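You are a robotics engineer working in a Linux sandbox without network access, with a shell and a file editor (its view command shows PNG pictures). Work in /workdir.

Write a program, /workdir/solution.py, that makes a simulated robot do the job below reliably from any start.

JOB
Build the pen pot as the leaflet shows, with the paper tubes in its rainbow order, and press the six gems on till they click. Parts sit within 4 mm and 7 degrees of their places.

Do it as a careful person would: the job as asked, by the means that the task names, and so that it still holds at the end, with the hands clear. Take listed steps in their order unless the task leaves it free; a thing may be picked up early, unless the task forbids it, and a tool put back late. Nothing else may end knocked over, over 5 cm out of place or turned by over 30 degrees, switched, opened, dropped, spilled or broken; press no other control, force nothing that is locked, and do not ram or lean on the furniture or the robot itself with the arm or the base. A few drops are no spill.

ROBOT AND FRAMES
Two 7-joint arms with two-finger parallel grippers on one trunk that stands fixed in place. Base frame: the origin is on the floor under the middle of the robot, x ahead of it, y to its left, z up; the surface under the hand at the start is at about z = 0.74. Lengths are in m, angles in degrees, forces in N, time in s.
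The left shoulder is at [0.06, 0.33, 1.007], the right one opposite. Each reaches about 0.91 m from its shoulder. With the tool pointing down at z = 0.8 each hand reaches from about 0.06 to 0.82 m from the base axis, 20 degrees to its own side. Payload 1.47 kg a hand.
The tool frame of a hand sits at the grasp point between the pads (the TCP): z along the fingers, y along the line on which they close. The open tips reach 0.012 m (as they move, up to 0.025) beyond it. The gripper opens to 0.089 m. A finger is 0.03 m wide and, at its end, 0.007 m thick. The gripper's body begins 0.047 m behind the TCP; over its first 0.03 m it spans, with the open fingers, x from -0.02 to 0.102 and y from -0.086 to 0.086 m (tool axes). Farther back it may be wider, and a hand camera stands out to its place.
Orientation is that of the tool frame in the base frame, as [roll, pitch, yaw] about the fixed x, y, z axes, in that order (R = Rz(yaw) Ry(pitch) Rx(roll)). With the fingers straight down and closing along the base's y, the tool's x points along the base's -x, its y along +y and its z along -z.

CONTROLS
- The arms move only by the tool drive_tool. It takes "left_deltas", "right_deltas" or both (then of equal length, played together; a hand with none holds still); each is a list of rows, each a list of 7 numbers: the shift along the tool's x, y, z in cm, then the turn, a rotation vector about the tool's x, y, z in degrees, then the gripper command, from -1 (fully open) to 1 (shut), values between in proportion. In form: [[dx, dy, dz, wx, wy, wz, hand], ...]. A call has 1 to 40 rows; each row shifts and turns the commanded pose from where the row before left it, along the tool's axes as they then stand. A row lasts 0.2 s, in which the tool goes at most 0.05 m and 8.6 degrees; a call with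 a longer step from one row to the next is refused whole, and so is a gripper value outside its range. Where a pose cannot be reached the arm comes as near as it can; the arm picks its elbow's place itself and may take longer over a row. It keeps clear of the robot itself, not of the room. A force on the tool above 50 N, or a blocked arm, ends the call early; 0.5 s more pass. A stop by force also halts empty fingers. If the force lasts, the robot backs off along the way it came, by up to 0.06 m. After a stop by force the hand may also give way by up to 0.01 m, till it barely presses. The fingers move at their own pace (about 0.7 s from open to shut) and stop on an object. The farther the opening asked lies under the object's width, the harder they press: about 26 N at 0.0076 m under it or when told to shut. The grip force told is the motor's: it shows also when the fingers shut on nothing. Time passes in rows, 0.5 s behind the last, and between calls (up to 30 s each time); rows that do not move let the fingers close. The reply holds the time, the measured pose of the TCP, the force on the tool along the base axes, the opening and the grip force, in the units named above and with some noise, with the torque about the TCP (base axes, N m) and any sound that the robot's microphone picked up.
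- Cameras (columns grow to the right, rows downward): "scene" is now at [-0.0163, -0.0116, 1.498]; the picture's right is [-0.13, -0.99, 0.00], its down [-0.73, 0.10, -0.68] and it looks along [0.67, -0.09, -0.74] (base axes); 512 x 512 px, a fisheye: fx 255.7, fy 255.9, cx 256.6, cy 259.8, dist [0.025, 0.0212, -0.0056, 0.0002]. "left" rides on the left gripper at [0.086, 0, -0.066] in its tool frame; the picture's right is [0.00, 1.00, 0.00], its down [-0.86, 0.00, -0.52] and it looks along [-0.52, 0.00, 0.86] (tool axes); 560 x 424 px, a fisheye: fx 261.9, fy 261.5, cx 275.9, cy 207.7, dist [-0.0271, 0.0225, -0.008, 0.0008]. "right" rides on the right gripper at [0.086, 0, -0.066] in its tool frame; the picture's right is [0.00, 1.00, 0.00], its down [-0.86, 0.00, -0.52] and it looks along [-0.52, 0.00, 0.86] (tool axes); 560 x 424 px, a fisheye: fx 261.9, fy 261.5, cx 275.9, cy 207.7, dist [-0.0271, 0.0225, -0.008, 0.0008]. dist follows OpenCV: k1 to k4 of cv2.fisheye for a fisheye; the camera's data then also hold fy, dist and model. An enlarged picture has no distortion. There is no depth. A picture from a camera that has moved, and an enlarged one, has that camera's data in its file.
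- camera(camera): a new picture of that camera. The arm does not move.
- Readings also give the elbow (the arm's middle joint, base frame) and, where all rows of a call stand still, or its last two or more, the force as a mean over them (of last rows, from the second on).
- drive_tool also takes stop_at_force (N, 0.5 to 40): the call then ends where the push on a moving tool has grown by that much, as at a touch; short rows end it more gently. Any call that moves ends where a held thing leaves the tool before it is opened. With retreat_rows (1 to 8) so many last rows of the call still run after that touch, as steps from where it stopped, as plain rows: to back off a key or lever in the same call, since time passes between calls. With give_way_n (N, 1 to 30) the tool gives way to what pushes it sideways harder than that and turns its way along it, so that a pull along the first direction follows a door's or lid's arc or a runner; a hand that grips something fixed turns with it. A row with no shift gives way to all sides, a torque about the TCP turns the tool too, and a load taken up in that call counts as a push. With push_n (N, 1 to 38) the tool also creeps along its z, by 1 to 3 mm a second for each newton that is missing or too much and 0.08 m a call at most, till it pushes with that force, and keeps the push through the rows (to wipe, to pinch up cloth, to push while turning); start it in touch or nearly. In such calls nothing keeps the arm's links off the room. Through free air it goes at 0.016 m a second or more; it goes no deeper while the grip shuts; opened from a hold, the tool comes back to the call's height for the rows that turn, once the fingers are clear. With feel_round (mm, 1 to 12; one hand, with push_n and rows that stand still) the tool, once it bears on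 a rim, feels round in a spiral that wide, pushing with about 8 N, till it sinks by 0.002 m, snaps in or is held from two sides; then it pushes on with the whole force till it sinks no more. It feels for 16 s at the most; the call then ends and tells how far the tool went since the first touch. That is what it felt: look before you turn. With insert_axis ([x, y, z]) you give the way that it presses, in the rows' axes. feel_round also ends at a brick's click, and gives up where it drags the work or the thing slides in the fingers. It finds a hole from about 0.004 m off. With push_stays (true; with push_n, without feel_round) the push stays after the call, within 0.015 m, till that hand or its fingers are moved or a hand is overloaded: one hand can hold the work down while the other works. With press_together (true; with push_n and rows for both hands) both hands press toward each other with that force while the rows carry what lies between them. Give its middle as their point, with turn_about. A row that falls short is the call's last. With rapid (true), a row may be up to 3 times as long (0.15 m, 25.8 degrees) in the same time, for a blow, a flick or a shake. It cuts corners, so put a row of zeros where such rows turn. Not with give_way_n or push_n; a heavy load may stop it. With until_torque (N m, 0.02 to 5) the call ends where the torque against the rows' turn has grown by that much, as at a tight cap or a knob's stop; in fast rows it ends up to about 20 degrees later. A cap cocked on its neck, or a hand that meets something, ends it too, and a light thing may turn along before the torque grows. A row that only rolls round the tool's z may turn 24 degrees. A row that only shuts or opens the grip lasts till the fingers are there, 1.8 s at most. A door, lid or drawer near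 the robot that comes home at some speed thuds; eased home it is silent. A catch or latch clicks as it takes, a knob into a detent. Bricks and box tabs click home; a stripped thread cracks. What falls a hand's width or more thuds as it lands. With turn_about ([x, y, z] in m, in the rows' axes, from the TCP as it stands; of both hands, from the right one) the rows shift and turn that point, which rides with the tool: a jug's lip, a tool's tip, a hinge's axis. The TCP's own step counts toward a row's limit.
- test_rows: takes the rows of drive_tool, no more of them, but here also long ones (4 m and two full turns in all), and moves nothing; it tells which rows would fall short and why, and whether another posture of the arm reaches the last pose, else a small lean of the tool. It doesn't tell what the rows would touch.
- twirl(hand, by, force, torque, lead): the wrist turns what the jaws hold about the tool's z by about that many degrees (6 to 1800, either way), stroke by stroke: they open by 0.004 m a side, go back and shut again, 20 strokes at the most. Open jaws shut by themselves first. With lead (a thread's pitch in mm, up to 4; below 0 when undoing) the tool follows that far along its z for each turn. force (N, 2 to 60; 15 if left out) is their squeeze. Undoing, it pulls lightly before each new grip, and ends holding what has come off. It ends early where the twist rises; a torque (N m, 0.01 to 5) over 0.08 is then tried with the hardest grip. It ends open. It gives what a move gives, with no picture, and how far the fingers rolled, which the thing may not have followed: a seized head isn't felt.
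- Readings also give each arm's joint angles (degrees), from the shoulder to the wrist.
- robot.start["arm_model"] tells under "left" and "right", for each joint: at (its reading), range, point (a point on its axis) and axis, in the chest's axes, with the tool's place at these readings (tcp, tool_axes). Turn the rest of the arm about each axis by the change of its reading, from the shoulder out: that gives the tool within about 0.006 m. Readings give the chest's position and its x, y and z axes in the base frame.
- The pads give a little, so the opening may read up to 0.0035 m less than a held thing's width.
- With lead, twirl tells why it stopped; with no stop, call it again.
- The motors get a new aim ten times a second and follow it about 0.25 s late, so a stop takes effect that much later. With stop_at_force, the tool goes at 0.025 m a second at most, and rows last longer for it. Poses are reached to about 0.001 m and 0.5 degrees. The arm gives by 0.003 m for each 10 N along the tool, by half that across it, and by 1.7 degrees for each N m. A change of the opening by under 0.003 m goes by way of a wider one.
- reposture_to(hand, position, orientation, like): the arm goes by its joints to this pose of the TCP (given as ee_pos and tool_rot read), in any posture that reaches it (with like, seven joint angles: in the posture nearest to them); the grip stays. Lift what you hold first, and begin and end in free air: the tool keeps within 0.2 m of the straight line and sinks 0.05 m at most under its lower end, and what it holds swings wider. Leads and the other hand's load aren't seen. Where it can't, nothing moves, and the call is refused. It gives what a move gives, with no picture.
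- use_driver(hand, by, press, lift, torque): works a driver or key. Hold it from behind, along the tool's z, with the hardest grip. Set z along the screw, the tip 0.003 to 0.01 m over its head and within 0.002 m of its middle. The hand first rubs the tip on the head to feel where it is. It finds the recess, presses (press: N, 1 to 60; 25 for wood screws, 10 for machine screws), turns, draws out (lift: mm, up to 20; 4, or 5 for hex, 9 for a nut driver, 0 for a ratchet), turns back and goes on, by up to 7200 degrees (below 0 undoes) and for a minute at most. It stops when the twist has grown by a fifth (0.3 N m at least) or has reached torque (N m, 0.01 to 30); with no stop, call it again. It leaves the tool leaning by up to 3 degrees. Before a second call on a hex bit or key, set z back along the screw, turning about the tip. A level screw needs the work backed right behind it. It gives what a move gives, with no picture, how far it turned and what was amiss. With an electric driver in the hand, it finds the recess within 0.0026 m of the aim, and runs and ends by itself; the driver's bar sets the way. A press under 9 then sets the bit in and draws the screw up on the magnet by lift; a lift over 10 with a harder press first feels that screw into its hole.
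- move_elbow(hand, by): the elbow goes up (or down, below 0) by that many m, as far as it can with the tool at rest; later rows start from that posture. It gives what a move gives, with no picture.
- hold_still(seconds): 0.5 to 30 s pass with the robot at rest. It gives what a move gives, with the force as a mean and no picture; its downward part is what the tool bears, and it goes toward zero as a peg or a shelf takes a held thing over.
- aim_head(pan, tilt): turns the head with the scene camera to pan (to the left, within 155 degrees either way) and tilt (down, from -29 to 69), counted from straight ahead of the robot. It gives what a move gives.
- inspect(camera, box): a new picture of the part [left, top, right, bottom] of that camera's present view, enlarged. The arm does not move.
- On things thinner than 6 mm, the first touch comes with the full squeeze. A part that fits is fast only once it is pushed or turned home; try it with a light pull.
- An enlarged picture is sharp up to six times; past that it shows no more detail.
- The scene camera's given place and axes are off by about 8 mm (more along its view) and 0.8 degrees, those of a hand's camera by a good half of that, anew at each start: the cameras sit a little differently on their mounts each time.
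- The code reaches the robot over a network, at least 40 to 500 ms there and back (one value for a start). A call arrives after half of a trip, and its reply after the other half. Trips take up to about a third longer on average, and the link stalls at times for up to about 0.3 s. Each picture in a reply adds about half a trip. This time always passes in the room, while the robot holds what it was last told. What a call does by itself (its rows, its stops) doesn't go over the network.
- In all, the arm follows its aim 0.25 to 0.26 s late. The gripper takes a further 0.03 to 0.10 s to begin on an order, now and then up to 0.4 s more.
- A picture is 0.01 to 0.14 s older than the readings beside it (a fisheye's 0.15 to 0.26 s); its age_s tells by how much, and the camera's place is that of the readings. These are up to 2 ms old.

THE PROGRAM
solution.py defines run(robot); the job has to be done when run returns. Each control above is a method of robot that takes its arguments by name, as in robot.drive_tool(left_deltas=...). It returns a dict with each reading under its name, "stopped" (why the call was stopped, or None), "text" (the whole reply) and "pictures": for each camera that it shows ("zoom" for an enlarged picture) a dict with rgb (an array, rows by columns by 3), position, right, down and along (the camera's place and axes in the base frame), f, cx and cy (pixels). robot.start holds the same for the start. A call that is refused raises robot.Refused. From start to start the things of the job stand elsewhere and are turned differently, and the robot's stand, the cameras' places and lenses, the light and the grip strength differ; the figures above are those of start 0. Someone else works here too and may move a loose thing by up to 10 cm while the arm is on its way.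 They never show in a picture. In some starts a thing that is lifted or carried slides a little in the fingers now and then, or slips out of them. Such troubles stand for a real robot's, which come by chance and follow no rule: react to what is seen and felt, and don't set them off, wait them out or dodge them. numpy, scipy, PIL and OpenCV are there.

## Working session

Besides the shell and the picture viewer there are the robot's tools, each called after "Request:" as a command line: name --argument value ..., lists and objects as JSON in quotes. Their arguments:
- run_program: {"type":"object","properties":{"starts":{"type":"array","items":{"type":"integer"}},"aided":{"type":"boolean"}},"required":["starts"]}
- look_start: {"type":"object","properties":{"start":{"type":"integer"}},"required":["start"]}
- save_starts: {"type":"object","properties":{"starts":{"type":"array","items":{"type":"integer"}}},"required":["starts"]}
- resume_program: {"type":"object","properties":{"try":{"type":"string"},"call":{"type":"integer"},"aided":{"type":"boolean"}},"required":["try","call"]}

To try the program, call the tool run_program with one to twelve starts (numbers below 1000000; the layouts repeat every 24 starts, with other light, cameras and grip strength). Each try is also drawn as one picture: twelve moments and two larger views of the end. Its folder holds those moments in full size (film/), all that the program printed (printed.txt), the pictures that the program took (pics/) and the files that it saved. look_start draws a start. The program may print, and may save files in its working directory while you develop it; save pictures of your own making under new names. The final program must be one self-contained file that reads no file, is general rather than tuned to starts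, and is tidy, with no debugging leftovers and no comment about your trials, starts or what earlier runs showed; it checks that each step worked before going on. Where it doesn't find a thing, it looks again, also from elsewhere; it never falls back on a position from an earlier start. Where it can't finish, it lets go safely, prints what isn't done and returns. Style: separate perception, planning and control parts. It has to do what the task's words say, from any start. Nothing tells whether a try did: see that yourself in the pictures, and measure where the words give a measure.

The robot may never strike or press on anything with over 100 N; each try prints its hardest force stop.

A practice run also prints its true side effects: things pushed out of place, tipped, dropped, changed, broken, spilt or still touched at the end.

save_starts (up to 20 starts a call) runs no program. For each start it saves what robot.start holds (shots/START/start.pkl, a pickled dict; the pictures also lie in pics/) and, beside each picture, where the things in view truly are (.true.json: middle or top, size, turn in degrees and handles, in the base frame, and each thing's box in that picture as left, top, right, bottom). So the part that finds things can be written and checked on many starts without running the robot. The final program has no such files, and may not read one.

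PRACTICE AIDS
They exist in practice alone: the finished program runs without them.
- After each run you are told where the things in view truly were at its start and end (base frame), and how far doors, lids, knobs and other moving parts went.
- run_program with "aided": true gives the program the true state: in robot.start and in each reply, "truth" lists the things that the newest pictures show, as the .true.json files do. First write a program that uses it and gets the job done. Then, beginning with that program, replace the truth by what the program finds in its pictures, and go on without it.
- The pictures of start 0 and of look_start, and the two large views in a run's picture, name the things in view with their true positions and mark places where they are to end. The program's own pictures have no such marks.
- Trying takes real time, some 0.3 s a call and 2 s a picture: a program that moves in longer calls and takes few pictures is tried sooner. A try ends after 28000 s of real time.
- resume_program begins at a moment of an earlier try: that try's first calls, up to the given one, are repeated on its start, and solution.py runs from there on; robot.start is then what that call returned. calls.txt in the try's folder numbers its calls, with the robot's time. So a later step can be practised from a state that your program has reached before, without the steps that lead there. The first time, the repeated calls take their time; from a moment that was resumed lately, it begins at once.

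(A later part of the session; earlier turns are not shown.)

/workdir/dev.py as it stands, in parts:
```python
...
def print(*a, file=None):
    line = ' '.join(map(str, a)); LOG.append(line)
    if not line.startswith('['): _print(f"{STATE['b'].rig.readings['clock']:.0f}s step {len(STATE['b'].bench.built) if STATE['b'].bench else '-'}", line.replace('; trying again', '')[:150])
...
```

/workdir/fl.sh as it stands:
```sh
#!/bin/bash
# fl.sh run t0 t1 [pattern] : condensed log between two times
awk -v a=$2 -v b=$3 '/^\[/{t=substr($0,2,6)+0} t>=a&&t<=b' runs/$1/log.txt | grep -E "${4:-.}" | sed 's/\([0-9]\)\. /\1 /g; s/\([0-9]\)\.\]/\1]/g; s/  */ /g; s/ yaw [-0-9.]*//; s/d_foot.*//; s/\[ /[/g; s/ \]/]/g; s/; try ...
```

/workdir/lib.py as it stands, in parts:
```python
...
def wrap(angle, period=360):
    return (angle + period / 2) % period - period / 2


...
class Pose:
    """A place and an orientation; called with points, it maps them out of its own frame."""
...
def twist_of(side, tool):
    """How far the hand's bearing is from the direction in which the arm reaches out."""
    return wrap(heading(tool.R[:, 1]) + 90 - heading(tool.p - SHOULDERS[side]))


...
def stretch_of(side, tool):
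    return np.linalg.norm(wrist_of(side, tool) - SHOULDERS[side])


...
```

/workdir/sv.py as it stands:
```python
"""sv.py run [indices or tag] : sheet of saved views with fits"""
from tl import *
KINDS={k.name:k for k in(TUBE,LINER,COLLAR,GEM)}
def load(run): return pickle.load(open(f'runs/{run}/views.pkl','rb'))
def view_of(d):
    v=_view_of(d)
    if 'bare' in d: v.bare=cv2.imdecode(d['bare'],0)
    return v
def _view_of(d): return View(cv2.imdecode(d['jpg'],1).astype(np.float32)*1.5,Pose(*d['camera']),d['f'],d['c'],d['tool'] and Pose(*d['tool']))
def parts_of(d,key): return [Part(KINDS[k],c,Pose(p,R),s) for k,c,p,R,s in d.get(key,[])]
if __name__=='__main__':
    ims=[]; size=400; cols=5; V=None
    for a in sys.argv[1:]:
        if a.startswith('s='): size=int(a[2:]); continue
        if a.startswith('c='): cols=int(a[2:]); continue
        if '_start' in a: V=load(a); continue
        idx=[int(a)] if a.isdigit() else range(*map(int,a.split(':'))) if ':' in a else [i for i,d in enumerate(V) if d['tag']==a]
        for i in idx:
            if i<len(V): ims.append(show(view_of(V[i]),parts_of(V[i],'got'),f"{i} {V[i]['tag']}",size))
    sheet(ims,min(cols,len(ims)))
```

```bash
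cd /workdir; python - <<'E'
import json,glob
for k in range(12):
    f=glob.glob(f'shots/{k}/**/*scene.true.json',recursive=True)[0]
    d=json.load(open(f))
    things=d if isinstance(d,list) else d.get('things',d)
    if k==0: print(str(things)[:600])
    base=[t for t in things if 'base' in t['name']]
    b=base[0].get('middle') or base[0].get('top') if base else None
    out=[]
    for t in things:
        if any(w in t['name'] for w in ('gem','collar','liner')):
            m=t.get('middle') or t.get('top')
            out.append(t['name'].split()[-1][0]+str([round((m[i]-b[i])*1000) for i in range(2)]))
    print(k,b,' '.join(out))
E
```

```text
[{'name': 'paper tube', 'centre': [0.69, 0.1, 0.795], 'size': [0.014, 0.014, 0.095], 'yaw': -90.0, 'tilt': 0, 'foot_top_z': [0.748, 0.843], 'box': [195, 244, 202, 264]}, {'name': 'paper tube', 'centre': [0.69, -0.245, 0.795], 'size': [0.014, 0.014, 0.095], 'yaw': -90.0, 'tilt': 0, 'foot_top_z': [0.748, 0.843]}, {'name': 'paper tube', 'centre': [0.76, 0.035, 0.795], 'size': [0.014, 0.014, 0.095], 'yaw': -90.0, 'tilt': 0, 'foot_top_z': [0.748, 0.843], 'box': [212, 230, 218, 250]}, {'name': 'paper tube', 'centre': [0.76, -0.31, 0.795], 'size': [0.014, 0.014, 0.095], 'yaw': -90.0, 'tilt': 0, 'footTraceback (most recent call last):
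  File "<stdin>", line 13, in <module>
TypeError: 'NoneType' object is not subscriptable
```

```bash
cd /workdir; python - <<'E'
import json,glob
for k in range(12):
    f=glob.glob(f'shots/{k}/**/*scene.true.json',recursive=True)[0]
    things=json.load(open(f))
    allt={}
    for f in glob.glob(f'shots/{k}/**/*.true.json',recursive=True):
        for t in json.load(open(f)): allt[(t['name'],tuple(t['centre']))]=t
    things=list(allt.values())
    base=[t for t in things if 'base' in t['name']]
    b=base[0]['centre'] if base else None
    out=[]
    for t in things:
        if b and any(w in t['name'] for w in ('gem','collar','liner')):
            m=t['centre']
            out.append(t['name'].split()[-1][0]+str([round((m[i]-b[i])*1000) for i in range(2)]).replace(' ',''))
    print(k,b,' '.join(sorted(out)))
E
python sv.py 025_start32 0 102 133 134 s=520 c=2
```

```text
Traceback (most recent call last):
  File "<stdin>", line 7, in <module>
TypeError: string indices must be integers, not 'str'
```

```bash
cd /workdir; ls shots/0 shots/0/pics; python - <<'E'
import json,glob
for k in range(12):
    allt={}
    for f in glob.glob(f'shots/{k}/pics/*.true.json'):
        d=json.load(open(f))
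        if isinstance(d,list):
            for t in d:
                if isinstance(t,dict) and 'centre' in t: allt[(t['name'],tuple(t['centre']))]=t
    things=list(allt.values())
    base=[t for t in things if 'base' in t['name']]
    b=base[0]['centre'] if base else None
    out=[]
    for t in things:
        if b and any(w in t['name'] for w in ('gem','collar','liner')):
            m=t['centre']
            out.append(t['name'].split()[-1][0]+str([round((m[i]-b[i])*1000) for i in range(2)]).replace(' ',''))
    print(k,b,' '.join(sorted(out)))
E
```

```text
shots/0:
pics
start.pkl

shots/0/pics:
000_left.json
000_left.png
000_left.true.json
000_right.json
000_right.png
000_right.true.json
000_scene.json
000_scene.png
000_scene.true.json
0 None 
1 None 
2 None 
3 None 
4 None 
5 None 
6 None 
7 None 
8 None 
9 None 
10 None 
11 None 
```

View /workdir/v/b.png

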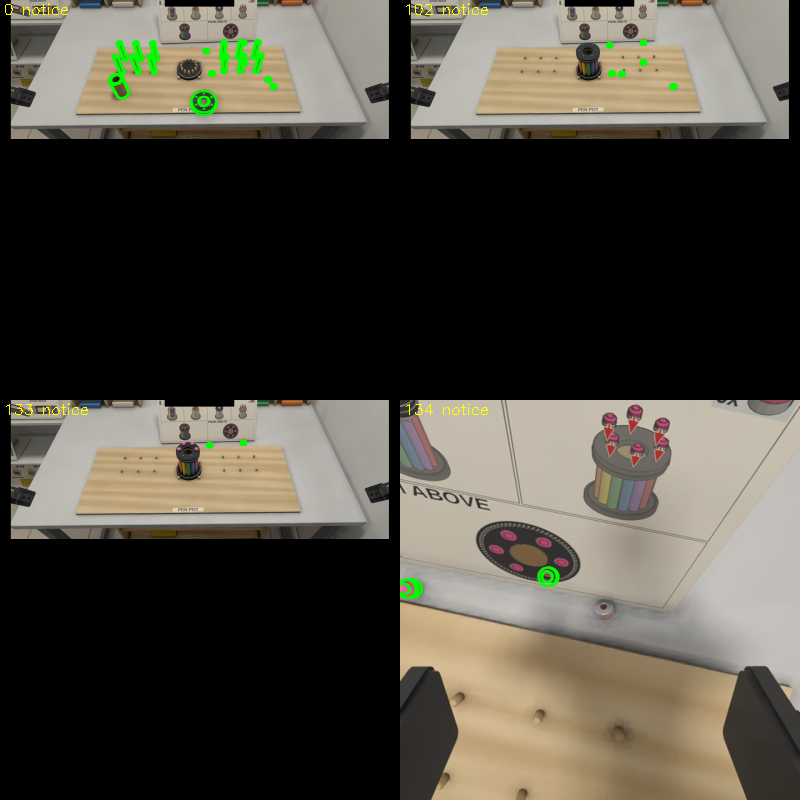

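```bash
cd /workdir; ./fl.sh 025_start32 240 640 "DROP|STEP|heard|slipp|not |room|took|notice|plan|fallen|guarded" | head -100 | cut -c1-150
```

```text
[242 #111] guarded from [0.3 0.2 14] to [0.6 0.5 -0.6] F [-0.2, 0.1, 0.3] twist -8
[245 #114] STEP 5 purple tube foot[540 -222 748] top[540 -222 843] tilt 0.0 sc 0.92
[251 #116] v33 notice 15 NEW gem[491 -263]:0.80 
[251 #116] plan 0.0s picks 383 right cost 0.1 tool tilt 6 twist 18 direct
[260 #120] took right twist 18 lean 6 open 0.0139 direct
[264 #121] >> ['heard: thud']
[264 #121] DROPPED purple tube in row 9/16 near [82.9 -0.4 128]
the purple tube slipped out of the fingers
[285 #137] v37 notice 15 
[285 #137] STEP 5 purple tube foot[534 311 748] top[534 311 843] tilt 0.0 sc 0.93
[294 #139] v38 notice 15 
[294 #139] plan 0.0s picks 327 left cost 0.1 tool tilt 6 twist -13 direct
[303 #143] took left twist -13 lean 6 open 0.0138 direct
[306 #144] >> ['heard: thud']
[306 #144] DROPPED purple tube in row 3/12 near [3.9 192 129]
the purple tube slipped out of the fingers
[325 #160] v42 notice 15 NEW purple tube[525 260]L:0.69 
[325 #160] STEP 5 purple tube foot[513 214 755] top[538 306 755] tilt 90.0 sc 0.69
[333 #162] v43 notice 15 
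[346 #166] v45 fallen x2 purple tube foot[542 308 755] top[516 216 755] tilt 89.7 sc 0.84 d_top[-24.9 -93.3 0.4] 
[346 #166] plan 0.6s picks 44 left cost 12.3 tool tilt 30 twist 100 to tilts [0, 180]
[362 #171] took left twist 99 lean -30 open 0.0168 ASIDE
[379 #176] guarded from [-0.5 0.5 32.8] to [0.5 -0.4 7.1] F [0.5, -0.7, -0.3] twist -66
[381 #177] >> ['heard: thud']
[382 #179] STEP 5 purple tube foot[425 -205 747] top[425 -205 842] tilt 0.0 sc 1.00
[397 #185] v48 notice 15 NEW purple tube[443 -178]L:0.76 GONE purple tube[425 -205]:1.00
[413 #192] v51 fallen x3 purple tube foot[428 -223 754] top[461 -134 754] tilt 90.0 sc 0.90 d_top[2 -1.1 -0.4] 
[413 #192] plan 2.1s picks 760 right cost 4.6 tool tilt 30 twist 48 to tilts [0, 180]
[433 #197] took right twist 48 lean -30 open 0.0132 ASIDE
[446 #202] guarded from [-0.2 0.8 33.2] to [-0 -0.1 8.7] F [0.5, 0.0, 0.3] twist 79
[449 #205] STEP 5 purple tube foot[464 -104 748] top[464 -104 843] tilt 0.5 sc 0.99
[458 #208] v54 notice 15 
[458 #208] plan 0.0s picks 599 right cost 0.2 tool tilt 12 twist 31 direct
[467 #212] took right twist 31 lean 12 open 0.0131 direct
[477 #215] guarded from [1 0.2 89] to [0.7 -0.4 0.9] F [-0.5, -0.1, -0.2] twist 6
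[481 #217] guarded from [0.1 0.2 13.7] to [0.1 0.4 0.1] F [-1.2, 0.4, -0.5] twist 6
[484 #220] STEP 6 red tube foot[539 250 748] top[539 250 843] tilt 0.0 sc 0.98
[496 #226] v58 notice 14 
[496 #226] plan 0.0s picks 372 left cost 0.0 tool tilt 6 twist -6 direct
[505 #230] took left twist -6 lean 6 open 0.0139 direct
[514 #233] guarded from [1.3 -0.3 89.1] to [-0.2 -0.9 0.3] F [0.1, 0.6, 0.3] twist 12
[519 #235] guarded from [-0.5 0.1 13.3] to [-0.7 0.2 0.4] F [-0.1, 0.2, -0.3] twist 13
[522 #238] STEP 7 orange tube foot[608 250 748] top[608 250 843] tilt 0.0 sc 0.99
[526 #240] v62 notice 13 
[526 #240] plan 0.0s picks 344 left cost 0.0 tool tilt 6 twist -7 direct
[536 #245] took left twist -7 lean 6 open 0.014 direct
[538 #246] DROPPED orange tube in row 1/4 near [64.4 205 128]
the orange tube slipped out of the fingers
[557 #261] v65 notice 13 NEW orange tube[604 248]:0.95 
[557 #261] STEP 7 orange tube foot[604 248 748] top[604 248 843] tilt 0.0 sc 0.95
[566 #263] v66 notice 13 
[566 #263] plan 0.0s picks 344 left cost 0.2 tool tilt 6 twist 23 direct
[576 #268] took left twist 23 lean 6 open 0.0136 direct
[585 #271] guarded from [0.3 -1.8 89.2] to [-0.2 0.9 0.7] F [-0.4, 0.5, 0.0] twist 13
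[592 #275] guarded from [0.3 0.1 13.8] to [0.5 -0.6 0.2] F [0.2, 0.3, -0.9] twist 14
[596 #278] STEP 8 yellow tube foot[611 185 748] top[611 185 843] tilt 0.0 sc 1.00
[599 #280] v70 notice 12 
[599 #280] plan 0.0s picks 353 left cost 0.0 tool tilt 6 twist -0 direct
[608 #284] took left twist -0 lean 6 open 0.0139 direct
[618 #288] guarded from [2.2 -0.8 87] to [-0.9 1.2 -0.9] F [0.3, 0.1, -0.1] twist 0
[623 #290] guarded from [-0.4 0.2 13.1] to [-0.2 0.4 -0.7] F [0.2, -0.8, -0.8] twist 0
[626 #293] STEP 9 green tube foot[536 183 748] top[536 183 843] tilt 0.0 sc 0.97
[630 #295] v74 notice 11 
[630 #295] plan 0.0s picks 414 left cost 0.0 tool tilt 6 twist -13 direct
```

```bash
cd /workdir; python - <<'E'
import json,glob,pickle,numpy as np
for k in range(12):
    allt={}
    for f in glob.glob(f'shots/{k}/pics/*.true.json'):
        d=json.load(open(f))
        for t in d:
            if isinstance(t,dict) and 'centre' in t: allt[(t['name'],tuple(t['centre']))]=t
    things=list(allt.values())
    if k==0: print(set(t['name'] for t in things))
    B={0:(.695,-.105),1:(.645,-.055),2:(.645,-.055),3:(.695,.045),5:(.695,.045),9:(.695,.045),4:(.695,-.005),6:(.595,.045),7:(.545,-.055),8:(.545,.045),10:(.545,-.105),11:(.595,-.005)}[k]
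    out=[]
    for t in things:
        if any(w in t['name'] for w in ('gem','collar','liner')):
            m=t['centre']
            out.append(t['name'].split()[-1][0]+str([round((m[i]-B[i])*1000) for i in range(2)]).replace(' ',''))
    print(k,' '.join(sorted(out)))
V=pickle.load(open('runs/025_start32/views.pkl','rb'))
for i in (0,11,37,42,65,102):
    print(i,[(np.round(p[2][:2]*1000).astype(int).tolist(),round(float(p[4]),2)) for p in V[i]['got'] if p[0]=='gem'])
E
python sv.py 025_start32 11 37 42 65 s=640 c=2; ls runs/025_start32/film
```

```text
set()
0 
1 
2 
3 
4 
5 
6 
7 
8 
9 
10 
11 
0 [([478, -276], 0.69), ([509, -263], 0.68), ([541, -46], 0.63), ([659, -26], 0.62), ([716, -193], 0.2), ([595, -180], 0.09)]
11 [([463, -275], 0.69), ([495, -262], 0.68), ([526, -45], 0.63), ([644, -25], 0.62), ([702, -192], 0.2), ([581, -179], 0.09)]
37 [([463, -275], 0.7), ([495, -262], 0.67), ([526, -45], 0.66), ([582, -175], 0.65), ([645, -25], 0.59), ([701, -190], 0.32)]
42 [([463, -275], 0.7), ([495, -262], 0.68), ([526, -45], 0.66), ([582, -175], 0.65), ([645, -25], 0.59), ([701, -191], 0.31)]
65 [([463, -275], 0.71), ([495, -262], 0.67), ([526, -45], 0.65), ([582, -175], 0.64), ([645, -25], 0.59), ([701, -190], 0.31)]
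102 [([687, -40], 0.78), ([463, -275], 0.68), ([526, -45], 0.67), ([523, -84], 0.66), ([582, -175], 0.65), ([701, -191], 0.31)]
00_0s.png
01_51s.png
02_145s.png
03_240s.png
04_449s.png
05_688s.png
06_913s.png
07_1113s.png
08_1372s.png
09_1556s.png
10_1764s.png
11_1814s.png
```

```bash
cd /workdir; head -c 300 shots/8/pics/000_scene.true.json; echo; python - <<'E'
import json,glob,pickle,numpy as np
def things_of(k):
    allt={}
    for f in glob.glob(f'shots/{k}/pics/*.true.json'):
        d=json.load(open(f))
        if isinstance(d,dict): d=[x for v in d.values() if isinstance(v,list) for x in v if isinstance(x,dict)]
        for t in d: allt[(t['name'],tuple(t['centre']))]=t
    return list(allt.values())
for k in range(12):
    things=things_of(k)
    B={0:(.695,-.105),1:(.645,-.055),2:(.645,-.055),3:(.695,.045),5:(.695,.045),9:(.695,.045),4:(.695,-.005),6:(.595,.045),7:(.545,-.055),8:(.545,.045),10:(.545,-.105),11:(.595,-.005)}[k]
    out=[]
    for t in things:
        if any(w in t['name'] for w in ('gem','collar','liner')):
            m=t['centre']
            out.append(t['name'].split()[-1][0]+str([round((m[i]-B[i])*1000) for i in range(2)]).replace(' ','')+('' if t.get('tilt',0)<5 else 'T'))
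    print(k,' '.join(sorted(out)))
E
ls runs/025_start32/pics | head -8; head -12 runs/025_start32/calls.txt | cut -c1-200
```

```text
{"time_s": 0.0, "things": [{"name": "paper tube", "centre": [0.54, 0.25, 0.795], "size": [0.014, 0.014, 0.095], "yaw": -90.0, "tilt": 0, "foot_top_z": [0.748, 0.843], "box": [114, 317, 127, 335]}, {"name": "paper tube", "centre": [0.54, -0.095, 0.795], "size": [0.014, 0.014, 0.095], "yaw": -90.0, "t
0 c[98,350] g[-127,-314] g[-46,-264] l[-19,359]
1 c[-135,279] g[-107,28] g[-98,60] l[13,354]
2 c[-175,179] g[-112,64] g[16,-322] l[-176,19]
3 c[-164,13] g[-204,-322] g[18,-352] l[-125,219]
4 c[-159,314] g[-17,-171] g[17,-243] l[-182,-89]
5 c[-144,62] g[-183,-216] g[-5,-74] l[-60,148]
6 c[156,285]T g[-66,109] g[77,-3] l[-56,364]
7 c[-89,326] g[-18,-89] g[-217,-69] l[-101,197]
8 c[-150,-56] g[34,-222] g[99,-71] l[-106,247]
9 c[18,355] g[-147,-74] g[-93,-251] l[-153,126]
10 c[-71,208] g[-108,-173] g[157,-290] l[-125,80]
11 c[-156,132] g[21,-73] g[97,85] l[97,-35]
000_left.json
000_left.png
000_right.json
000_right.png
000_scene.json
000_scene.png
007_scene.json
007_scene.png
1 1.2 s move_elbow
2 4.7 s reposture_to
3 6.0 s move_elbow
4 9.1 s reposture_to
5 10.6 s aim_head
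6 11.0 s camera
7 11.7 s inspect
8 12.3 s inspect
9 13.0 s inspect
10 20.3 s drive_tool
11 20.8 s inspect
12 23.3 s drive_tool
```

```bash
cd /workdir; python - <<'E'
import json,glob,pickle,numpy as np
for r in sorted(glob.glob('runs/*_start*')):
    try: V=pickle.load(open(r+'/views.pkl','rb'))
    except Exception: continue
    N=[v for v in V if v['tag']=='notice' and 'got' in v][:2]
    if len(N)<2: continue
    try:
        L=[l for l in open(r+'/log.txt') if 'calib' in l][0]
        b=np.array([float(x) for x in L.split('base [')[1].split(']')[0].split()])
    except Exception: continue
    print(r[5:],' '.join(f"{p[0][0]}{np.round(p[2][:2]*1000-b[:2]).astype(int).tolist()}:{p[4]:.1f}".replace(' ','') for p in N[1]['got'] if p[0] in('gem',)))
E
tail -3 runs/020_start8/printed.txt runs/023_start8/printed.txt | cut -c1-200
```

```text
020_start0 g[-219,-198]:0.9 g[-137,3]:0.7 g[-131,-310]:0.6 g[-30,-89]:0.6 g[19,-74]:0.6 g[-50,-261]:0.5
020_start10 g[-200,-206]:1.0 g[-166,-14]:1.0 g[-133,-368]:0.9 g[162,-293]:0.9 g[-107,-177]:0.8 g[43,-319]:0.8
020_start11 g[94,82]:0.6 g[19,-72]:0.6 g[103,30]:0.6 g[34,-298]:0.6 g[31,-184]:0.6
020_start2 g[-180,-315]:0.8 g[-107,64]:0.7 g[-73,-205]:0.6 g[89,-72]:0.6 g[29,-327]:0.6 g[83,66]:0.6
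020_start4 g[-201,-278]:1.0 g[-67,-322]:0.6 g[20,81]:0.6 g[13,-242]:0.6 g[50,-84]:0.6 g[-19,-171]:0.5
020_start6 g[-187,46]:0.8 g[-178,-146]:0.8 g[-157,-8]:0.7 g[-66,108]:0.7 g[-37,-136]:0.7 g[76,-4]:0.6
020_start8 g[-20,-91]:0.7 g[-57,-310]:0.7 g[-90,-323]:0.7 g[101,-72]:0.7 g[155,-242]:0.2 g[32,-228]:0.1
020_start9 g[-183,-8]:0.8 g[-146,-76]:0.7 g[-113,30]:0.7 g[-92,-249]:0.7 g[-40,-330]:0.6 g[-7,72]:0.6
022_start0 g[-217,-198]:0.9 g[-136,3]:0.7 g[-29,-90]:0.6 g[-129,-310]:0.6 g[21,-75]:0.6 g[-48,-262]:0.5
022_start11 g[32,-184]:0.6 g[21,-72]:0.6 g[35,-298]:0.6 g[95,82]:0.6 g[104,30]:0.6
022_start2 g[-188,-315]:0.8 g[-115,64]:0.7 g[-81,-205]:0.6 g[82,-72]:0.6 g[21,-327]:0.6 g[76,66]:0.6
022_start4 g[-201,-278]:1.0 g[-67,-322]:0.6 g[19,81]:0.6 g[-20,-171]:0.6 g[13,-242]:0.6 g[49,-84]:0.5
023_start1 g[-171,-223]:0.7 g[-53,-123]:0.7 g[-105,26]:0.6 g[-43,-326]:0.6 g[-96,57]:0.6
023_start3 g[-206,-323]:1.0 g[17,-354]:0.6 g[124,-252]:0.6 g[68,-337]:0.6 g[-76,-370]:0.5 g[26,-315]:0.5
023_start7 g[-204,-193]:1.0 g[-220,-69]:1.0 g[125,-324]:0.8 g[-69,-175]:0.8 g[-18,-89]:0.7 g[78,-30]:0.7
023_start8 g[-22,-91]:0.7 g[-59,-310]:0.7 g[-91,-323]:0.7 g[100,-72]:0.7 g[154,-242]:0.2 g[31,-227]:0.1
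025_start10 g[-202,-207]:1.0 g[-168,-14]:1.0 g[-135,-369]:0.9 g[160,-294]:0.9 g[-109,-177]:0.8 g[41,-319]:0.8
025_start31 g[-204,-191]:1.0 g[-219,-67]:1.0 g[-69,-176]:0.8 g[123,-326]:0.7 g[-18,-89]:0.7 g[78,-32]:0.6
025_start32 g[-82,-321]:0.7 g[-50,-307]:0.7 g[-19,-91]:0.6 g[99,-70]:0.6 g[157,-238]:0.2 g[36,-225]:0.1
025_start9 g[-183,-8]:0.8 g[-92,-249]:0.7 g[-113,30]:0.7 g[-146,-75]:0.6 g[-7,72]:0.6 g[-41,-330]:0.6tail: option used in invalid context -- 3
```

```bash
cd /workdir; python - <<'E'
import json,glob
for k in (8,10):
  for f in glob.glob(f'shots/{k}/pics/*.true.json'):
    d=json.load(open(f))
    print(k,f[-18:],[(t['name'],t['centre'],t.get('tilt')) for t in d['things'] if 'gem' in t['name']], [x for x in d if x!='things'])
E
```

```text
8 00_scene.true.json [('press-on gem', [0.579, -0.177, 0.754], 0), ('press-on gem', [0.644, -0.026, 0.754], 0)] ['time_s']
8 00_right.true.json [('press-on gem', [0.579, -0.177, 0.754], 0), ('press-on gem', [0.644, -0.026, 0.754], 0)] ['time_s']
8 000_left.true.json [('press-on gem', [0.579, -0.177, 0.754], 0), ('press-on gem', [0.644, -0.026, 0.754], 0)] ['time_s']
10 00_scene.true.json [('press-on gem', [0.702, -0.395, 0.746], 0), ('press-on gem', [0.437, -0.278, 0.754], 0)] ['time_s']
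10 00_right.true.json [('press-on gem', [0.702, -0.395, 0.746], 0), ('press-on gem', [0.437, -0.278, 0.754], 0)] ['time_s']
10 000_left.true.json [('press-on gem', [0.702, -0.395, 0.746], 0), ('press-on gem', [0.437, -0.278, 0.754], 0)] ['time_s']
```

```bash
cd /workdir; cat sv.py; cat y8.py | head -40; python - <<'E'
import pickle,numpy as np
s=pickle.load(open('shots/8/start.pkl','rb'))
for side in ('left','right'):
    m=s['arm_model'][side]
    print(side,[j['range'] for j in (m['joints'] if 'joints' in m else m)])
import glob
for r in sorted(glob.glob('runs/02[235]*')):
    try: S=pickle.load(open(r+'/states.pkl','rb'))
    except: continue
    d=S[min(S)]; from math import degrees,atan2
    print(r, np.round((d['leaf'][0]-d['base'][0])*1000), round(degrees(atan2(d['leaf'][1][1,0],d['leaf'][1][0,0])),1), round(d['leaf'][2],3))
E
```

```text
"""sv.py run [indices or tag] : sheet of saved views with fits"""
from tl import *
KINDS={k.name:k for k in(TUBE,LINER,COLLAR,GEM)}
def load(run): return pickle.load(open(f'runs/{run}/views.pkl','rb'))
def view_of(d):
    v=_view_of(d)
    if 'bare' in d: v.bare=cv2.imdecode(d['bare'],0)
    return v
def _view_of(d): return View(cv2.imdecode(d['jpg'],1).astype(np.float32)*1.5,Pose(*d['camera']),d['f'],d['c'],d['tool'] and Pose(*d['tool']))
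def parts_of(d,key): return [Part(KINDS[k],c,Pose(p,R),s) for k,c,p,R,s in d.get(key,[])]
if __name__=='__main__':
    ims=[]; size=400; cols=5; V=None
    for a in sys.argv[1:]:
        if a.startswith('s='): size=int(a[2:]); continue
        if a.startswith('c='): cols=int(a[2:]); continue
        if '_start' in a: V=load(a); continue
        idx=[int(a)] if a.isdigit() else range(*map(int,a.split(':'))) if ':' in a else [i for i,d in enumerate(V) if d['tag']==a]
        for i in idx:
            if i<len(V): ims.append(show(view_of(V[i]),parts_of(V[i],'got'),f"{i} {V[i]['tag']}",size))
    sheet(ims,min(cols,len(ims)))
from sv import *
import glob,re
def bench_of(run):
    m=re.search(r'base \[ *([-\d. ]+)\] ([-\d.]+)',open(f'runs/{run}/log.txt').read()); b=np.array(m[1].split(),float)/1000
    return Bench(Pose(b,turn(UP,float(m[2]))),Leaflet(Pose(b+[.175,0,-.008]),.23))
if __name__=='__main__':
  for r in sorted(glob.glob('runs/022_*')+glob.glob('runs/020_*')):
    V=load(r[5:]); B=bench_of(r[5:]); out=[]; n_=0
    for i,d in enumerate(V):
        if d['tag']=='sight':
            v=view_of(d); l=parts_of(d,'like')[0]; g=(parts_of(d,'got') or [None])[0]; n=sight(v,l,B.ground); n_+=1
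            if (g is None)!=(n is None) or (g and (np.linalg.norm(n.top-g.top)>.0007 or n.score<g.score-.08)): out.append(f"{i} {l}: {g and (g.top*1000, round(g.score,2))} -> {n and (n.top*1000, round(n.score,2))}")
    print(r[5:],n_,*out,sep='\n   ' if out else ' ')Traceback (most recent call last):
  File "<stdin>", line 5, in <module>
TypeError: string indices must be integers, not 'str'
```

```bash
cd /workdir; python sv.py 025_start32 134:138 139:144 130:133 s=400 c=4
```

```text
(no output)
```

View /workdir/v/b.png

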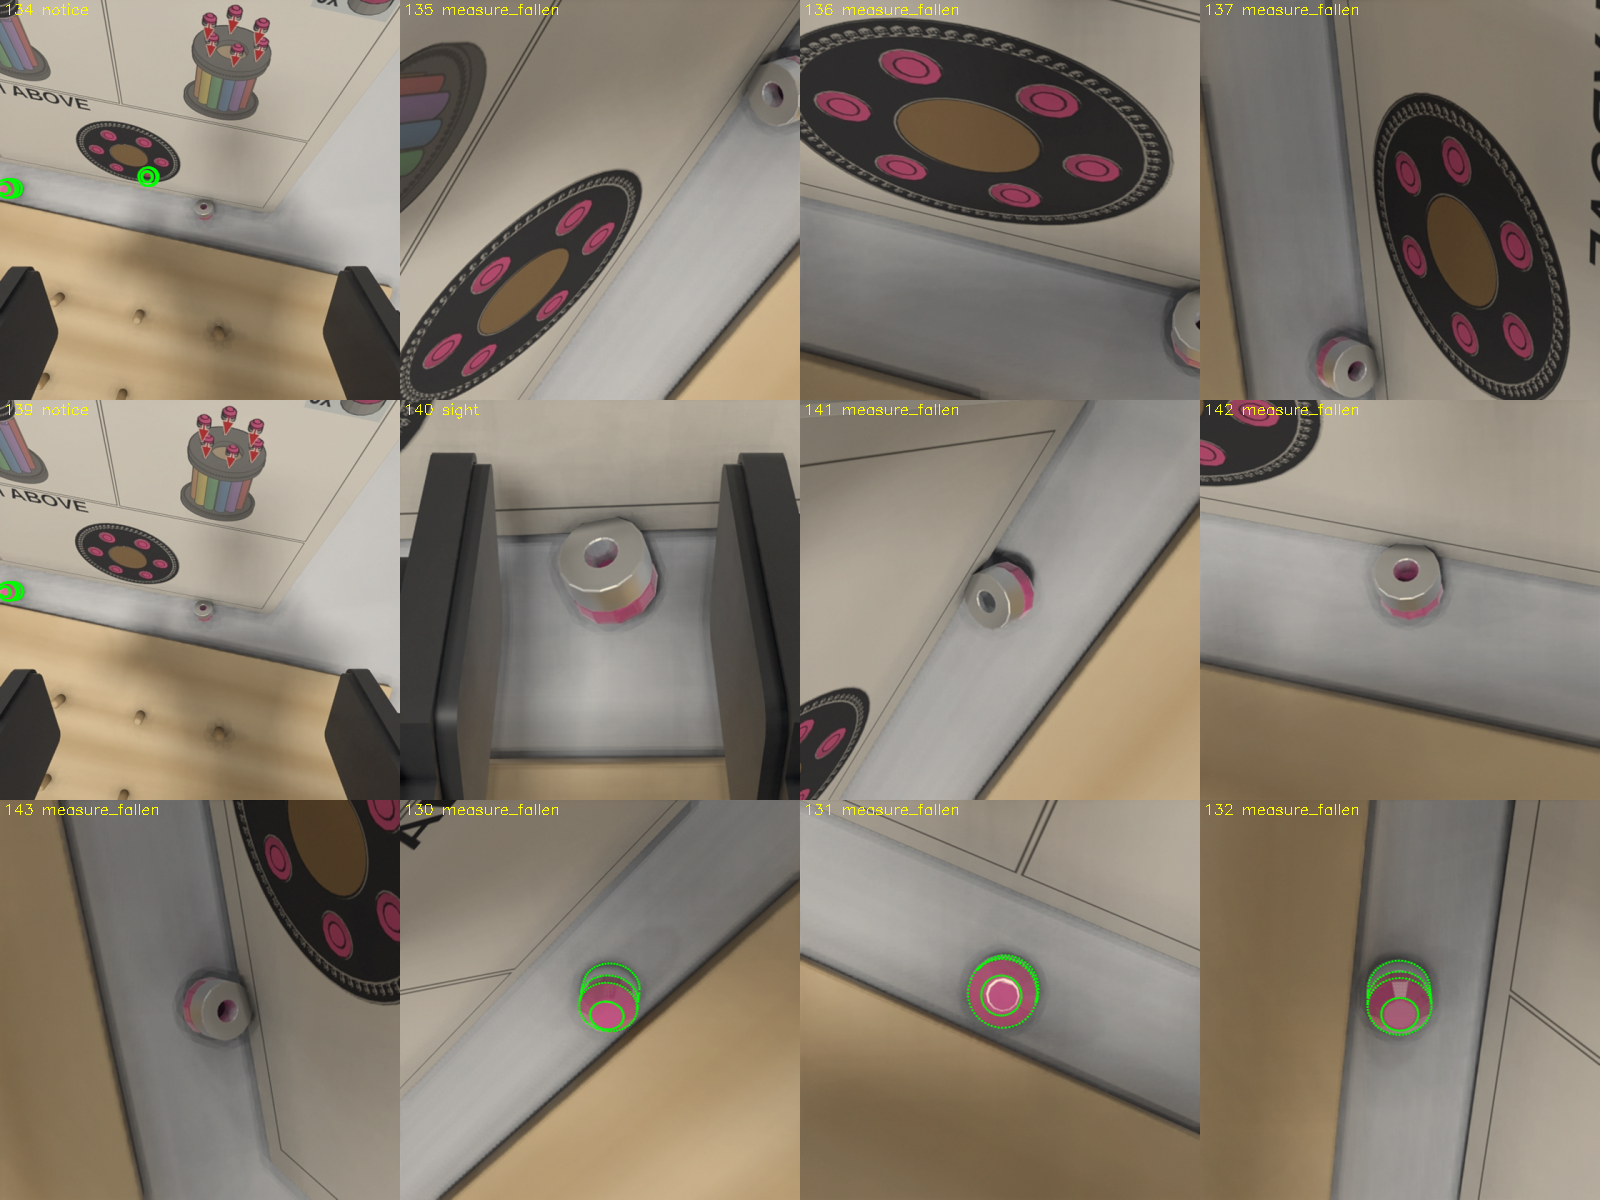

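```bash
cd /workdir; python - <<'E'
import pickle,numpy as np,glob
s=pickle.load(open('shots/8/start.pkl','rb'))
for side in ('left','right'):
    m=s['arm_model'][side]
    print(side,str(m)[:900])
from math import degrees,atan2
for r in sorted(glob.glob('runs/02[235]*')):
    try: S=pickle.load(open(r+'/states.pkl','rb'))
    except: continue
    d=S[min(S)]
    print(r, np.round((d['leaf'][0]-d['base'][0])*1000), round(degrees(atan2(d['leaf'][1][1,0],d['leaf'][1][0,0])),1), round(d['leaf'][2],3))
E
cat tl.py; cat z8.py; cat z9.py
```

```text
left {'at': [52.82, -37.16, -29.03, 123.25, -16.99, 90.33, -151.05], 'range': [[-175.0, 175.0], [-116.0, 118.0], [-175.0, 175.0], [-3.0, 181.0], [-175.0, 175.0], [-95.0, 178.0], [-175.0, 175.0]], 'point': [[0.06, 0.33, 0.0], [0.06, 0.33, 0.0], [-0.0469, 0.471, 0.2335], [-0.0045, 0.4573, 0.2612], [0.306, 0.3119, 0.3369], [0.306, 0.3119, 0.3369], [0.3724, 0.2751, 0.2399]], 'axis': [[0.0, 0.0, -1.0], [0.7968, 0.6043, 0.0], [0.365, -0.4813, -0.797], [0.463, 0.8365, -0.2931], [-0.8756, 0.483, -0.0047], [0.4831, 0.8756, -0.0009], [0.0013, 0.0003, 1.0]], 'slides': [False, False, False, False, False, False, False], 'tcp': [0.3722, 0.2751, 0.0901], 'tool_axes': [[-1.0, -0.0011, 0.0013], [-0.0011, 1.0, -0.0003], [-0.0013, -0.0003, -1.0]]}
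right {'at': [83.1, -21.15, -50.65, 120.6, -16.89, 73.86, -140.79], 'range': [[-175.0, 175.0], [-116.0, 118.0], [-175.0, 175.0], [-3.0, 181.0], [-175.0, 175.0], [-95.0, 178.0], [-175.0, 175.0]], 'point': [[0.06, -0.33, 0.0], [0.06, -0.33, 0.0], [0.0473, -0.4349, 0.2733], [0.0913, -0.409, 0.2853], [0.3764, -0.2053, 0.2614], [0.3764, -0.2053, 0.2614], [0.4352, -0.1572, 0.1644]], 'axis': [[0.0, 0.0, 1.0], [-0.9928, 0.1202, 0.0], [-0.0433, -0.3582, 0.9327], [-0.5428, 0.7922, 0.279], [0.744, 0.6076, -0.2778], [-0.6326, 0.7745, 0.0], [0.0001, 0.0, -1.0]], 'slides': [False, False, False, False, False, False, False], 'tcp': [0.4353, -0.1572, 0.0146], 'tool_axes': [[-1.0, -0.0005, -0.0001], [-0.0005, 1.0, 0.0], [0.0001, 0.0, -1.0]]}
runs/025_start10 [179.  48.  -8.] 8.6 0.228
runs/025_start31 [189. -17.  -8.] 2.7 0.226
runs/025_start32 [165. -80.  -8.] 2.7 0.225
runs/025_start9 [188. -13.  -8.] -4.3 0.217
from lib import *
import pickle,time,sys
np.set_printoptions(precision=1,suppress=True,linewidth=170)
def asview(z,g=1): return View(z['rgb'].astype(np.float32)*np.float32(g),Pose(z['position'],np.stack([z['right'],z['down'],z['along']],1)),z['f'],(z['cx'],z['cy']),Pose(z['tcp'],z['R']) if 'tcp' in z else None)
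def show(v,parts,tag='',size=400,crop=False):
    im=(255*(v.rgb.clip(0,255)/255)**.8).astype(np.uint8)[:,:,::-1].copy(); k=size/max(im.shape[:2])
    im=cv2.resize(im,None,fx=k,fy=k,interpolation=cv2.INTER_AREA if k<1 else cv2.INTER_CUBIC)
    for p in parts:
        if p is None: continue
        pts=outline(v,p)[0]
        if p.kind is COLLAR: pts=np.vstack([pts,STUD_GLINTS])
        for q in v.project(p.pose(pts)): cv2.circle(im,tuple(np.round(((q+.5)*k-.5)*16).astype(int).clip(-30000,30000)),8,(0,255,0),-1,cv2.LINE_AA,4)
    out=np.zeros((size,size,3),np.uint8); out[:im.shape[0],:im.shape[1]]=im[:size,:size]
    cv2.putText(out,str(tag),(3,14),0,.5,(0,255,255),1); return out
def sheet(ims,cols,name='v/b.png'):
    while len(ims)%cols: ims.append(ims[0]*0)
    cv2.imwrite(name,np.vstack([np.hstack(ims[i:i+cols]) for i in range(0,len(ims),cols)]))
def tell(p): return None if p is None else f'{p} foot {p.pose.p*1000} top {p.top*1000} tilt {p.pose.tilt:.1f} yaw {heading(p.pose.R[:,0]):.1f} axis {heading(p.pose.axis):.0f} sc {p.score:.2f}'
def scatter(x,y,c,title,size=430):
    im=np.full((size,size,3),255,np.uint8); n=lambda v:(v-v.min())/(np.ptp(v)+1e-9)
    col=cv2.applyColorMap((n(c)*255).astype(np.uint8)[:,None],cv2.COLORMAP_JET)[:,0]
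    for a,b,k in zip(n(x),n(y),col): cv2.circle(im,(int(10+a*(size-20)),int(size-10-b*(size-55))),2,tuple(map(int,k)),-1)
    cv2.putText(im,title,(3,14),0,.45,(0,0,0)); cv2.putText(im,f'x {x.min():.3g}..{x.max():.3g} y {y.min():.3g}..{y.max():.3g} c {c.min():.3g}..{c.max():.3g}',(3,32),0,.42,(0,0,0)); return im
from y8 import *
ims=[]
for r in sys.argv[1:]:
    V=load(r); i=0; B=bench_of(r)
    while i<len(V):
        d=V[i]; j=i+1
        if d['tag']=='measure_fallen':
            while j<len(V) and V[j]['tag']==d['tag'] and V[j]['n']==d['n']: j+=1
            vs=[view_of(e) for e in V[i:j]]; l=parts_of(d,'like')[0]; g=(parts_of(d,'got') or [None])[0]
            t=time.process_time(); n=measure_fallen(vs,l)
            s=lambda p:p and f'{p.middle*1000} tilt {p.pose.tilt:.0f} hd {heading(p.pose.axis):.0f} sc {p.score:.2f}'
            print(r,i,l,s(g),'->',s(n),f'{time.process_time()-t:.1f}s')
        i=j
from test_plan import *
rng=np.random.default_rng(int(sys.argv[2])); tilt=float(sys.argv[3])
for trial in range(int(sys.argv[1])):
    s=trial%12; B=world(s); advance(B,15); B.loose=[]
    while True:
        r,a=rng.uniform(.0575,.085),rng.uniform(0,360); ax=turn(UP,rng.uniform(0,360))@turn(LEFT,tilt)@UP
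        p=part_about(GEM,'pink',B.base(r*toward(a))+rest_height(GEM,ax)*UP,ax,1)
        if np.linalg.norm(p.pose(GEM.shell)[:,None]-B.obstacles()[None],axis=2).min()>0.0015: break
    B.loose=[p]; t=time.time(); m=Planner(B,p,dict(PARKING)).next_move(release_poses(B,15)); t=time.time()-t
    txt=f'{s} r{r*1000:.0f} a{a:.0f}'
    if not m: print(txt,'NONE'); continue
    c=B.built[13]; pts=np.vstack([B.obstacles(p)]+[c.pose(ring(.0445,z,120)) for z in (0,.006,.012,.019)])
    h=hovering(m.pick,m.opening,p); ways=[[m.pick,h]+way_up(B,h,m.opening),[m.pick]+way_up(B,m.pick,.014)]
    g=[min(gap_between(hand_boxes(o),Pose(a.p+k*(b.p-a.p),a.R).inverse()(pts[pts[:,2]>B.mat+.002])) for a,b in zip(w,w[1:]) for k in np.linspace(0,1,25)) for w,o in zip(ways,(m.opening,.014))]
    print(txt,desc(m.side,m.pick),f'cost {m.cost:.1f} open {m.opening} steps {[len(w) for w in ways]} gaps {g[0]*1000:.1f} {g[1]*1000:.1f} {t:.1f}s')
```

```bash
cd /workdir; python - <<'E'
from tl import *
import glob
D={'left':[],'right':[]}
for r in sorted(glob.glob('runs/02[235]*')):
    try: J=pickle.load(open(r+'/joints.pkl','rb'))
    except: continue
    for n,side,p,R,q,el in J:
        t=Pose(p,R); D[side].append((twist_of(side,t),q[6],180-t.tilt,stretch_of(side,t),r[5:8]=='025',q[4],q[5]))
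for side in D:
    A=np.array(D[side]); print(side,len(A))
    for new in (0,1):
      B=A[A[:,4]==new]
      sg=np.sign(np.corrcoef(B[:,0],B[:,1])[0,1]); off=wrap(B[:,1]-sg*B[:,0])
      print(' new',new,'sign',sg,'offset pct',np.percentile(off,[0,1,10,50,90,99,100]))
      for lo,hi in ((-140,-90),(-90,-40),(-40,40),(40,90),(90,140)):
        m=(B[:,0]>lo)&(B[:,0]<=hi)
        if m.any(): print('   twist',lo,hi,m.sum(),np.percentile(off[m],[0,10,50,90,100]), 'upright', np.percentile(off[m&(B[:,2]<15)],[0,50,100]) if (m&(B[:,2]<15)).any() else '')
E
```

```text
left 2294
 new 0 sign 1.0 offset pct [-88.6 -52.1 -14.8   7.5  14.2  32.8  71.2]
   twist -140 -90 15 [-17.1 -17.1  -2.8   1.8   2.9] upright 
   twist -90 -40 177 [-88.6 -50.6  -6.7  13.5  24.3] upright [-27.4   6.2  24.3]
   twist -40 40 1165 [-34.7  -7.4   8.4  14.2  36.7] upright [-28.9   9.5  23.5]
   twist 40 90 93 [-43.  -35.4   3.9  31.3  71.2] upright [-40.    4.5  14.3]
   twist 90 140 4 [-21.9 -21.5 -20.3 -20.2 -20.2] upright 
 new 1 sign 1.0 offset pct [-81.5 -66.2 -29.1   8.9  17.3  21.1  24.8]
   twist -90 -40 65 [-81.5 -72.2 -27.6  12.9  19.9] upright [ 1.4 10.4 19.9]
   twist -40 40 703 [-34.7 -28.2  10.1  17.5  24.8] upright [-26.6  10.7  23.4]
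   twist 40 90 64 [-23.9 -23.1   1.7   3.9  19.1] upright [-23.9   1.7  13. ]
   twist 90 140 8 [-32.2 -32.2 -27.4 -24.3 -22.8] upright 
right 2821
 new 0 sign -1.0 offset pct [-69.8 -34.2 -19.4   5.7  24.5  37.1  82.7]
   twist -140 -90 3 [ 8.   8.   8.1  9.9 10.3] upright 
   twist -90 -40 110 [-23.8  -3.7   7.8  30.5  82.7] upright [-23.8   4.   28.4]
   twist -40 40 1392 [-26.3 -19.1   6.4  24.5  43.4] upright [-26.3   6.6  28.9]
   twist 40 90 245 [-69.8 -31.6  -3.7  22.2  32.3] upright [-30.4  10.5  32.3]
   twist 90 140 7 [ 2.1  2.4 15.3 30.2 30.2] upright 
 new 1 sign -1.0 offset pct [-86.7 -72.4 -27.    0.8  14.5  24.   44.7]
   twist -90 -40 42 [-30.9 -23.3   0.6   6.   14.3] upright [-30.9   2.   14.3]
   twist -40 40 850 [-41.4 -26.    0.8  14.4  22.7] upright [-41.4  -0.8  20.3]
   twist 40 90 148 [-86.7 -66.    4.8  17.6  35.1] upright [-36.4   6.4  24.1]
   twist 90 140 24 [-49.7 -48.4 -30.3  26.3  44.7] upright [-20.7   9.7  14.6]
```

```bash
cd /workdir; cat test_plan.py; cat ed.py; cat build.sh; cat res.py; cat z1.py
```

```text
from tl import *
import json
def world(s):
    t=json.load(open(f'shots/{s}/pics/000_scene.true.json'))['things']
    tb=np.array([x['centre'] for x in t if x['name']=='paper tube']); b=np.array([tb[:,0].min()+.005,(tb[:,1].max()+tb[:,1].min())/2,.748])
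    B=Bench(Pose(b),Leaflet(Pose(b+[.175,0,-.008]),.23)); n=0
    for x in t:
        k={'paper tube':TUBE,'card liner':LINER,'stud collar':COLLAR,'press-on gem':GEM}[x['name']]
        col={LINER:'brown',COLLAR:'black',GEM:'pink'}.get(k) or RAINBOW[n//2]; n+=k is TUBE
        B.loose.append(Part(k,col,Pose([*x['centre'][:2],x['foot_top_z'][0]],turn(UP,x['yaw'])),1))
    return B
def lean(p): return np.degrees(np.arctan2(p.R[2,0],-p.R[2,2]))
def desc(side,p): return f'{side[0]}{twist_of(side,p):.0f}/{lean(p):.0f}'
def advance(B,n):
    for step in range(n):
        k,c=STEPS[step]; ps=B.known(k,c)
        if ps:
            B.revise(ps[0])
            if k is TUBE: B.pegs.append(Part(STORE_PEG,'',ps[0].pose))
        B.built[step]=B.seated(step)
def chain(B,p,step):
    out=[]; hands=dict(PARKING); B.loose.append(p); T=0
    for stage in range(5):
        goals=release_poses(B,step); t=time.time(); m=Planner(B,p,hands).next_move(goals); T=max(T,time.time()-t)
        if not m: out.append('NONE'); break
        g=gripped(m.pick,p); cost,goal=Judge(B,p.kind,p).best_goal(m.side,m.pick,g,m.goals)
        if not goal: out.append('NOGOAL'); break
        pl=goal@g.inverse(); drop=max(B.mat-lowest_of(pl,HOLDS[p.kind].loose),0)
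        out.append(f'{desc(m.side,m.pick)}>{desc(m.side,pl)[1:]} t{goal.tilt:.0f} d{drop*1000:.0f}({m.cost:.1f})')
        if m.goals is goals: break
        t=goal.tilt; t=0 if t<53 or (t>170 and p.kind is TUBE) else 90 if t<118 else 130
        ax=turn(UP,heading(goal.axis))@turn(LEFT,t)@UP; mid=p.at(goal).middle; mid[2]=B.mat+rest_height(p.kind,ax)
        q=part_about(p.kind,p.colour,mid,ax,1); B.revise(p,q); p=q
    else: out.append('LOOP')
    return out,T
if __name__=='__main__':
  mode=sys.argv[1]; rng=np.random.default_rng(int(sys.argv[3]) if len(sys.argv)>3 else 0)
  for trial in range(int(sys.argv[2])):
    s=trial%12; B=world(s)
    step={'gem':rng.integers(14,20),'edge':rng.integers(14,20),'tube':rng.integers(0,12),'liner':12,'stand':rng.integers(14,20)}[mode]; advance(B,step); k,c=STEPS[step]
    if k is not GEM:
        o=B.known(k,c)[0]; B.revise(o)
        if k is TUBE: B.pegs.append(Part(STORE_PEG,'',o.pose))
    while True:
        tilt=rng.choice([90,90,130,130,180]) if mode=='gem' else 0 if mode=='stand' else 90
        ax=turn(UP,rng.uniform(0,360))@turn(LEFT,tilt)@UP
        mid=B.base([rng.uniform(-.225,.14),rng.uniform(-.42,.42),0]) if k is not TUBE else o.pose.p+rng.uniform(0,.8)*(B.base.p-o.pose.p)+[*rng.normal(0,.04,2),0]
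        mid[2]=B.floor(mid)+rest_height(k,ax)
        if mode=='edge':
            tilt=rng.uniform(35,60); ax=turn(LEFT,-tilt)@UP; mid=B.base([-.19-.009,rng.uniform(-.38,.38),0]); mid[2]=B.mat-.008+rest_height(k,ax)
        p=part_about(k,c,mid,ax,1)
        if mode=='edge' or (np.linalg.norm(p.pose(k.shell)[:,None]-B.obstacles()[None],axis=2).min()>0.004 and apart(p.pose(k.shell),B.base.p).min()>.052 and np.ptp(B.floor(p.hull))==0 and B.leaflet.clearance(p.hull).min()>0): break
    out,T=chain(B,p,step)
    if out==['NONE'] and k is TUBE:
        B.revise(p)
        for st in range(12):
            if st!=step and st not in B.built:
                o=B.known(*STEPS[st])[0]; B.revise(o); B.pegs.append(Part(STORE_PEG,'',o.pose)); B.built[st]=B.seated(st)
        out,T=chain(B,p,step); out=['later']+out
    print(s,step,(mid-B.base.p)[:2]*1000,f't{tilt:.0f} h{heading(ax):.0f}',' | '.join(out),f'{T:.1f}s',flush=True)
def sub(p,*pairs):
    p='src/'+p if not p.startswith(('src','dev')) else p
    s=open(p).read()
    for a,b in pairs:
        assert s.count(a)==1,(p,a,s.count(a))
        s=s.replace(a,b)
    open(p,'w').write(s)
def between(p,a,b,new):
    p='src/'+p if not p.startswith(('src','dev')) else p
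    s=open(p).read(); i=s.index(a); j=s.index(b,i) if b else len(s)
    open(p,'w').write(s[:i]+new+s[j:])
#!/bin/bash
# build.sh [extra dev files...] -> solution.py ; lib.py is the bare program
cd /workdir; cat src/[a-e]_*.py > lib.py; cat lib.py "$@" > solution.py
"""res.py run call -> resume.py (dev hook that restores the builder's state)"""
import pickle,base64,sys
S=pickle.load(open(f'runs/{sys.argv[1]}/states.pkl','rb'))
if len(sys.argv)<3: print({n:len(d['built']) for n,d in S.items()}); sys.exit()
n=int(sys.argv[2])
open('resume.py','w').write(f'''
import base64
RESUME = pickle.loads(base64.b64decode("{base64.b64encode(pickle.dumps(S[n])).decode()}"))
def init2(self, robot):
    robot.start['pictures'] = dict(left=None, right=None)
    init(self, robot); STATE['n'] = {n}; load_state(self, RESUME)
    self.rig.call('hold_still', seconds=0.5)
    print(_t(), 'calib resumed base', self.bench.base.p*1000, f'{{heading(self.bench.base.R[:,0]):.2f}}')
    {"self.recover()" if len(sys.argv)>3 else "pass"}
Builder.__init__ = init2
''')
from y8 import *
from kin import Kin
st=pickle.load(open('shots/3/start.pkl','rb')); K=Kin(st['arm_model']['right'],np.array(st['chest position']))
def ys(q):
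    t,R,P,A=K.fk(np.radians(q))
    # joint centres on the arm's middle plane
    def near(i,j):
        M=np.column_stack([A[i],-A[j]]); s=np.linalg.lstsq(M,P[j]-P[i],rcond=None)[0]; return P[i]+s[0]*A[i]
    S,E,W=near(1,0),near(3,4),near(5,4)
    return dict(S=S,E=E,W=W,aS=A[1],aE=A[3],aW=A[5],t=t)
def ext(d): return [min((d[k]+s*l*d['a'+k])[1]-r*math.sqrt(1-d['a'+k][1]**2) for s in ss) for k,l,r,ss in (('S',.11,.055,(1,-1)),('E',.10,.05,(1,-1)),('W',.10,.045,(1,)),('W',.10,.045,(-1,)))]
if __name__=='__main__':
  J=pickle.load(open('runs/023_start3/joints.pkl','rb'))
  for n,side,p,R,q,el in J:
    if n in (577,578,612,616,673): d=ys(q); print(n,*[np.round(d[k]*1000) for k in 'SEW'],np.round(d['aE'],2),np.round(d['aW'],2),np.round(np.array(ext(d))*1000))
  d=ys(PARKED_JOINTS); print('park',*[np.round(d[k]*1000) for k in 'SEWt'],np.round(np.array(ext(d))*1000))
  for r in sorted(glob.glob('runs/02[023]_*')):
    J=[j for j in pickle.load(open(r+'/joints.pkl','rb')) if j[1]=='right']; by=bench_of(r[5:]).base.p[1]
    E=np.array([ext(ys(j[4])) for j in J]); print(r[5:],f'wall {(by-.62)*1000:.0f}',np.round(E.min(0)*1000),[J[i][0] for i in E.argmin(0)])
```

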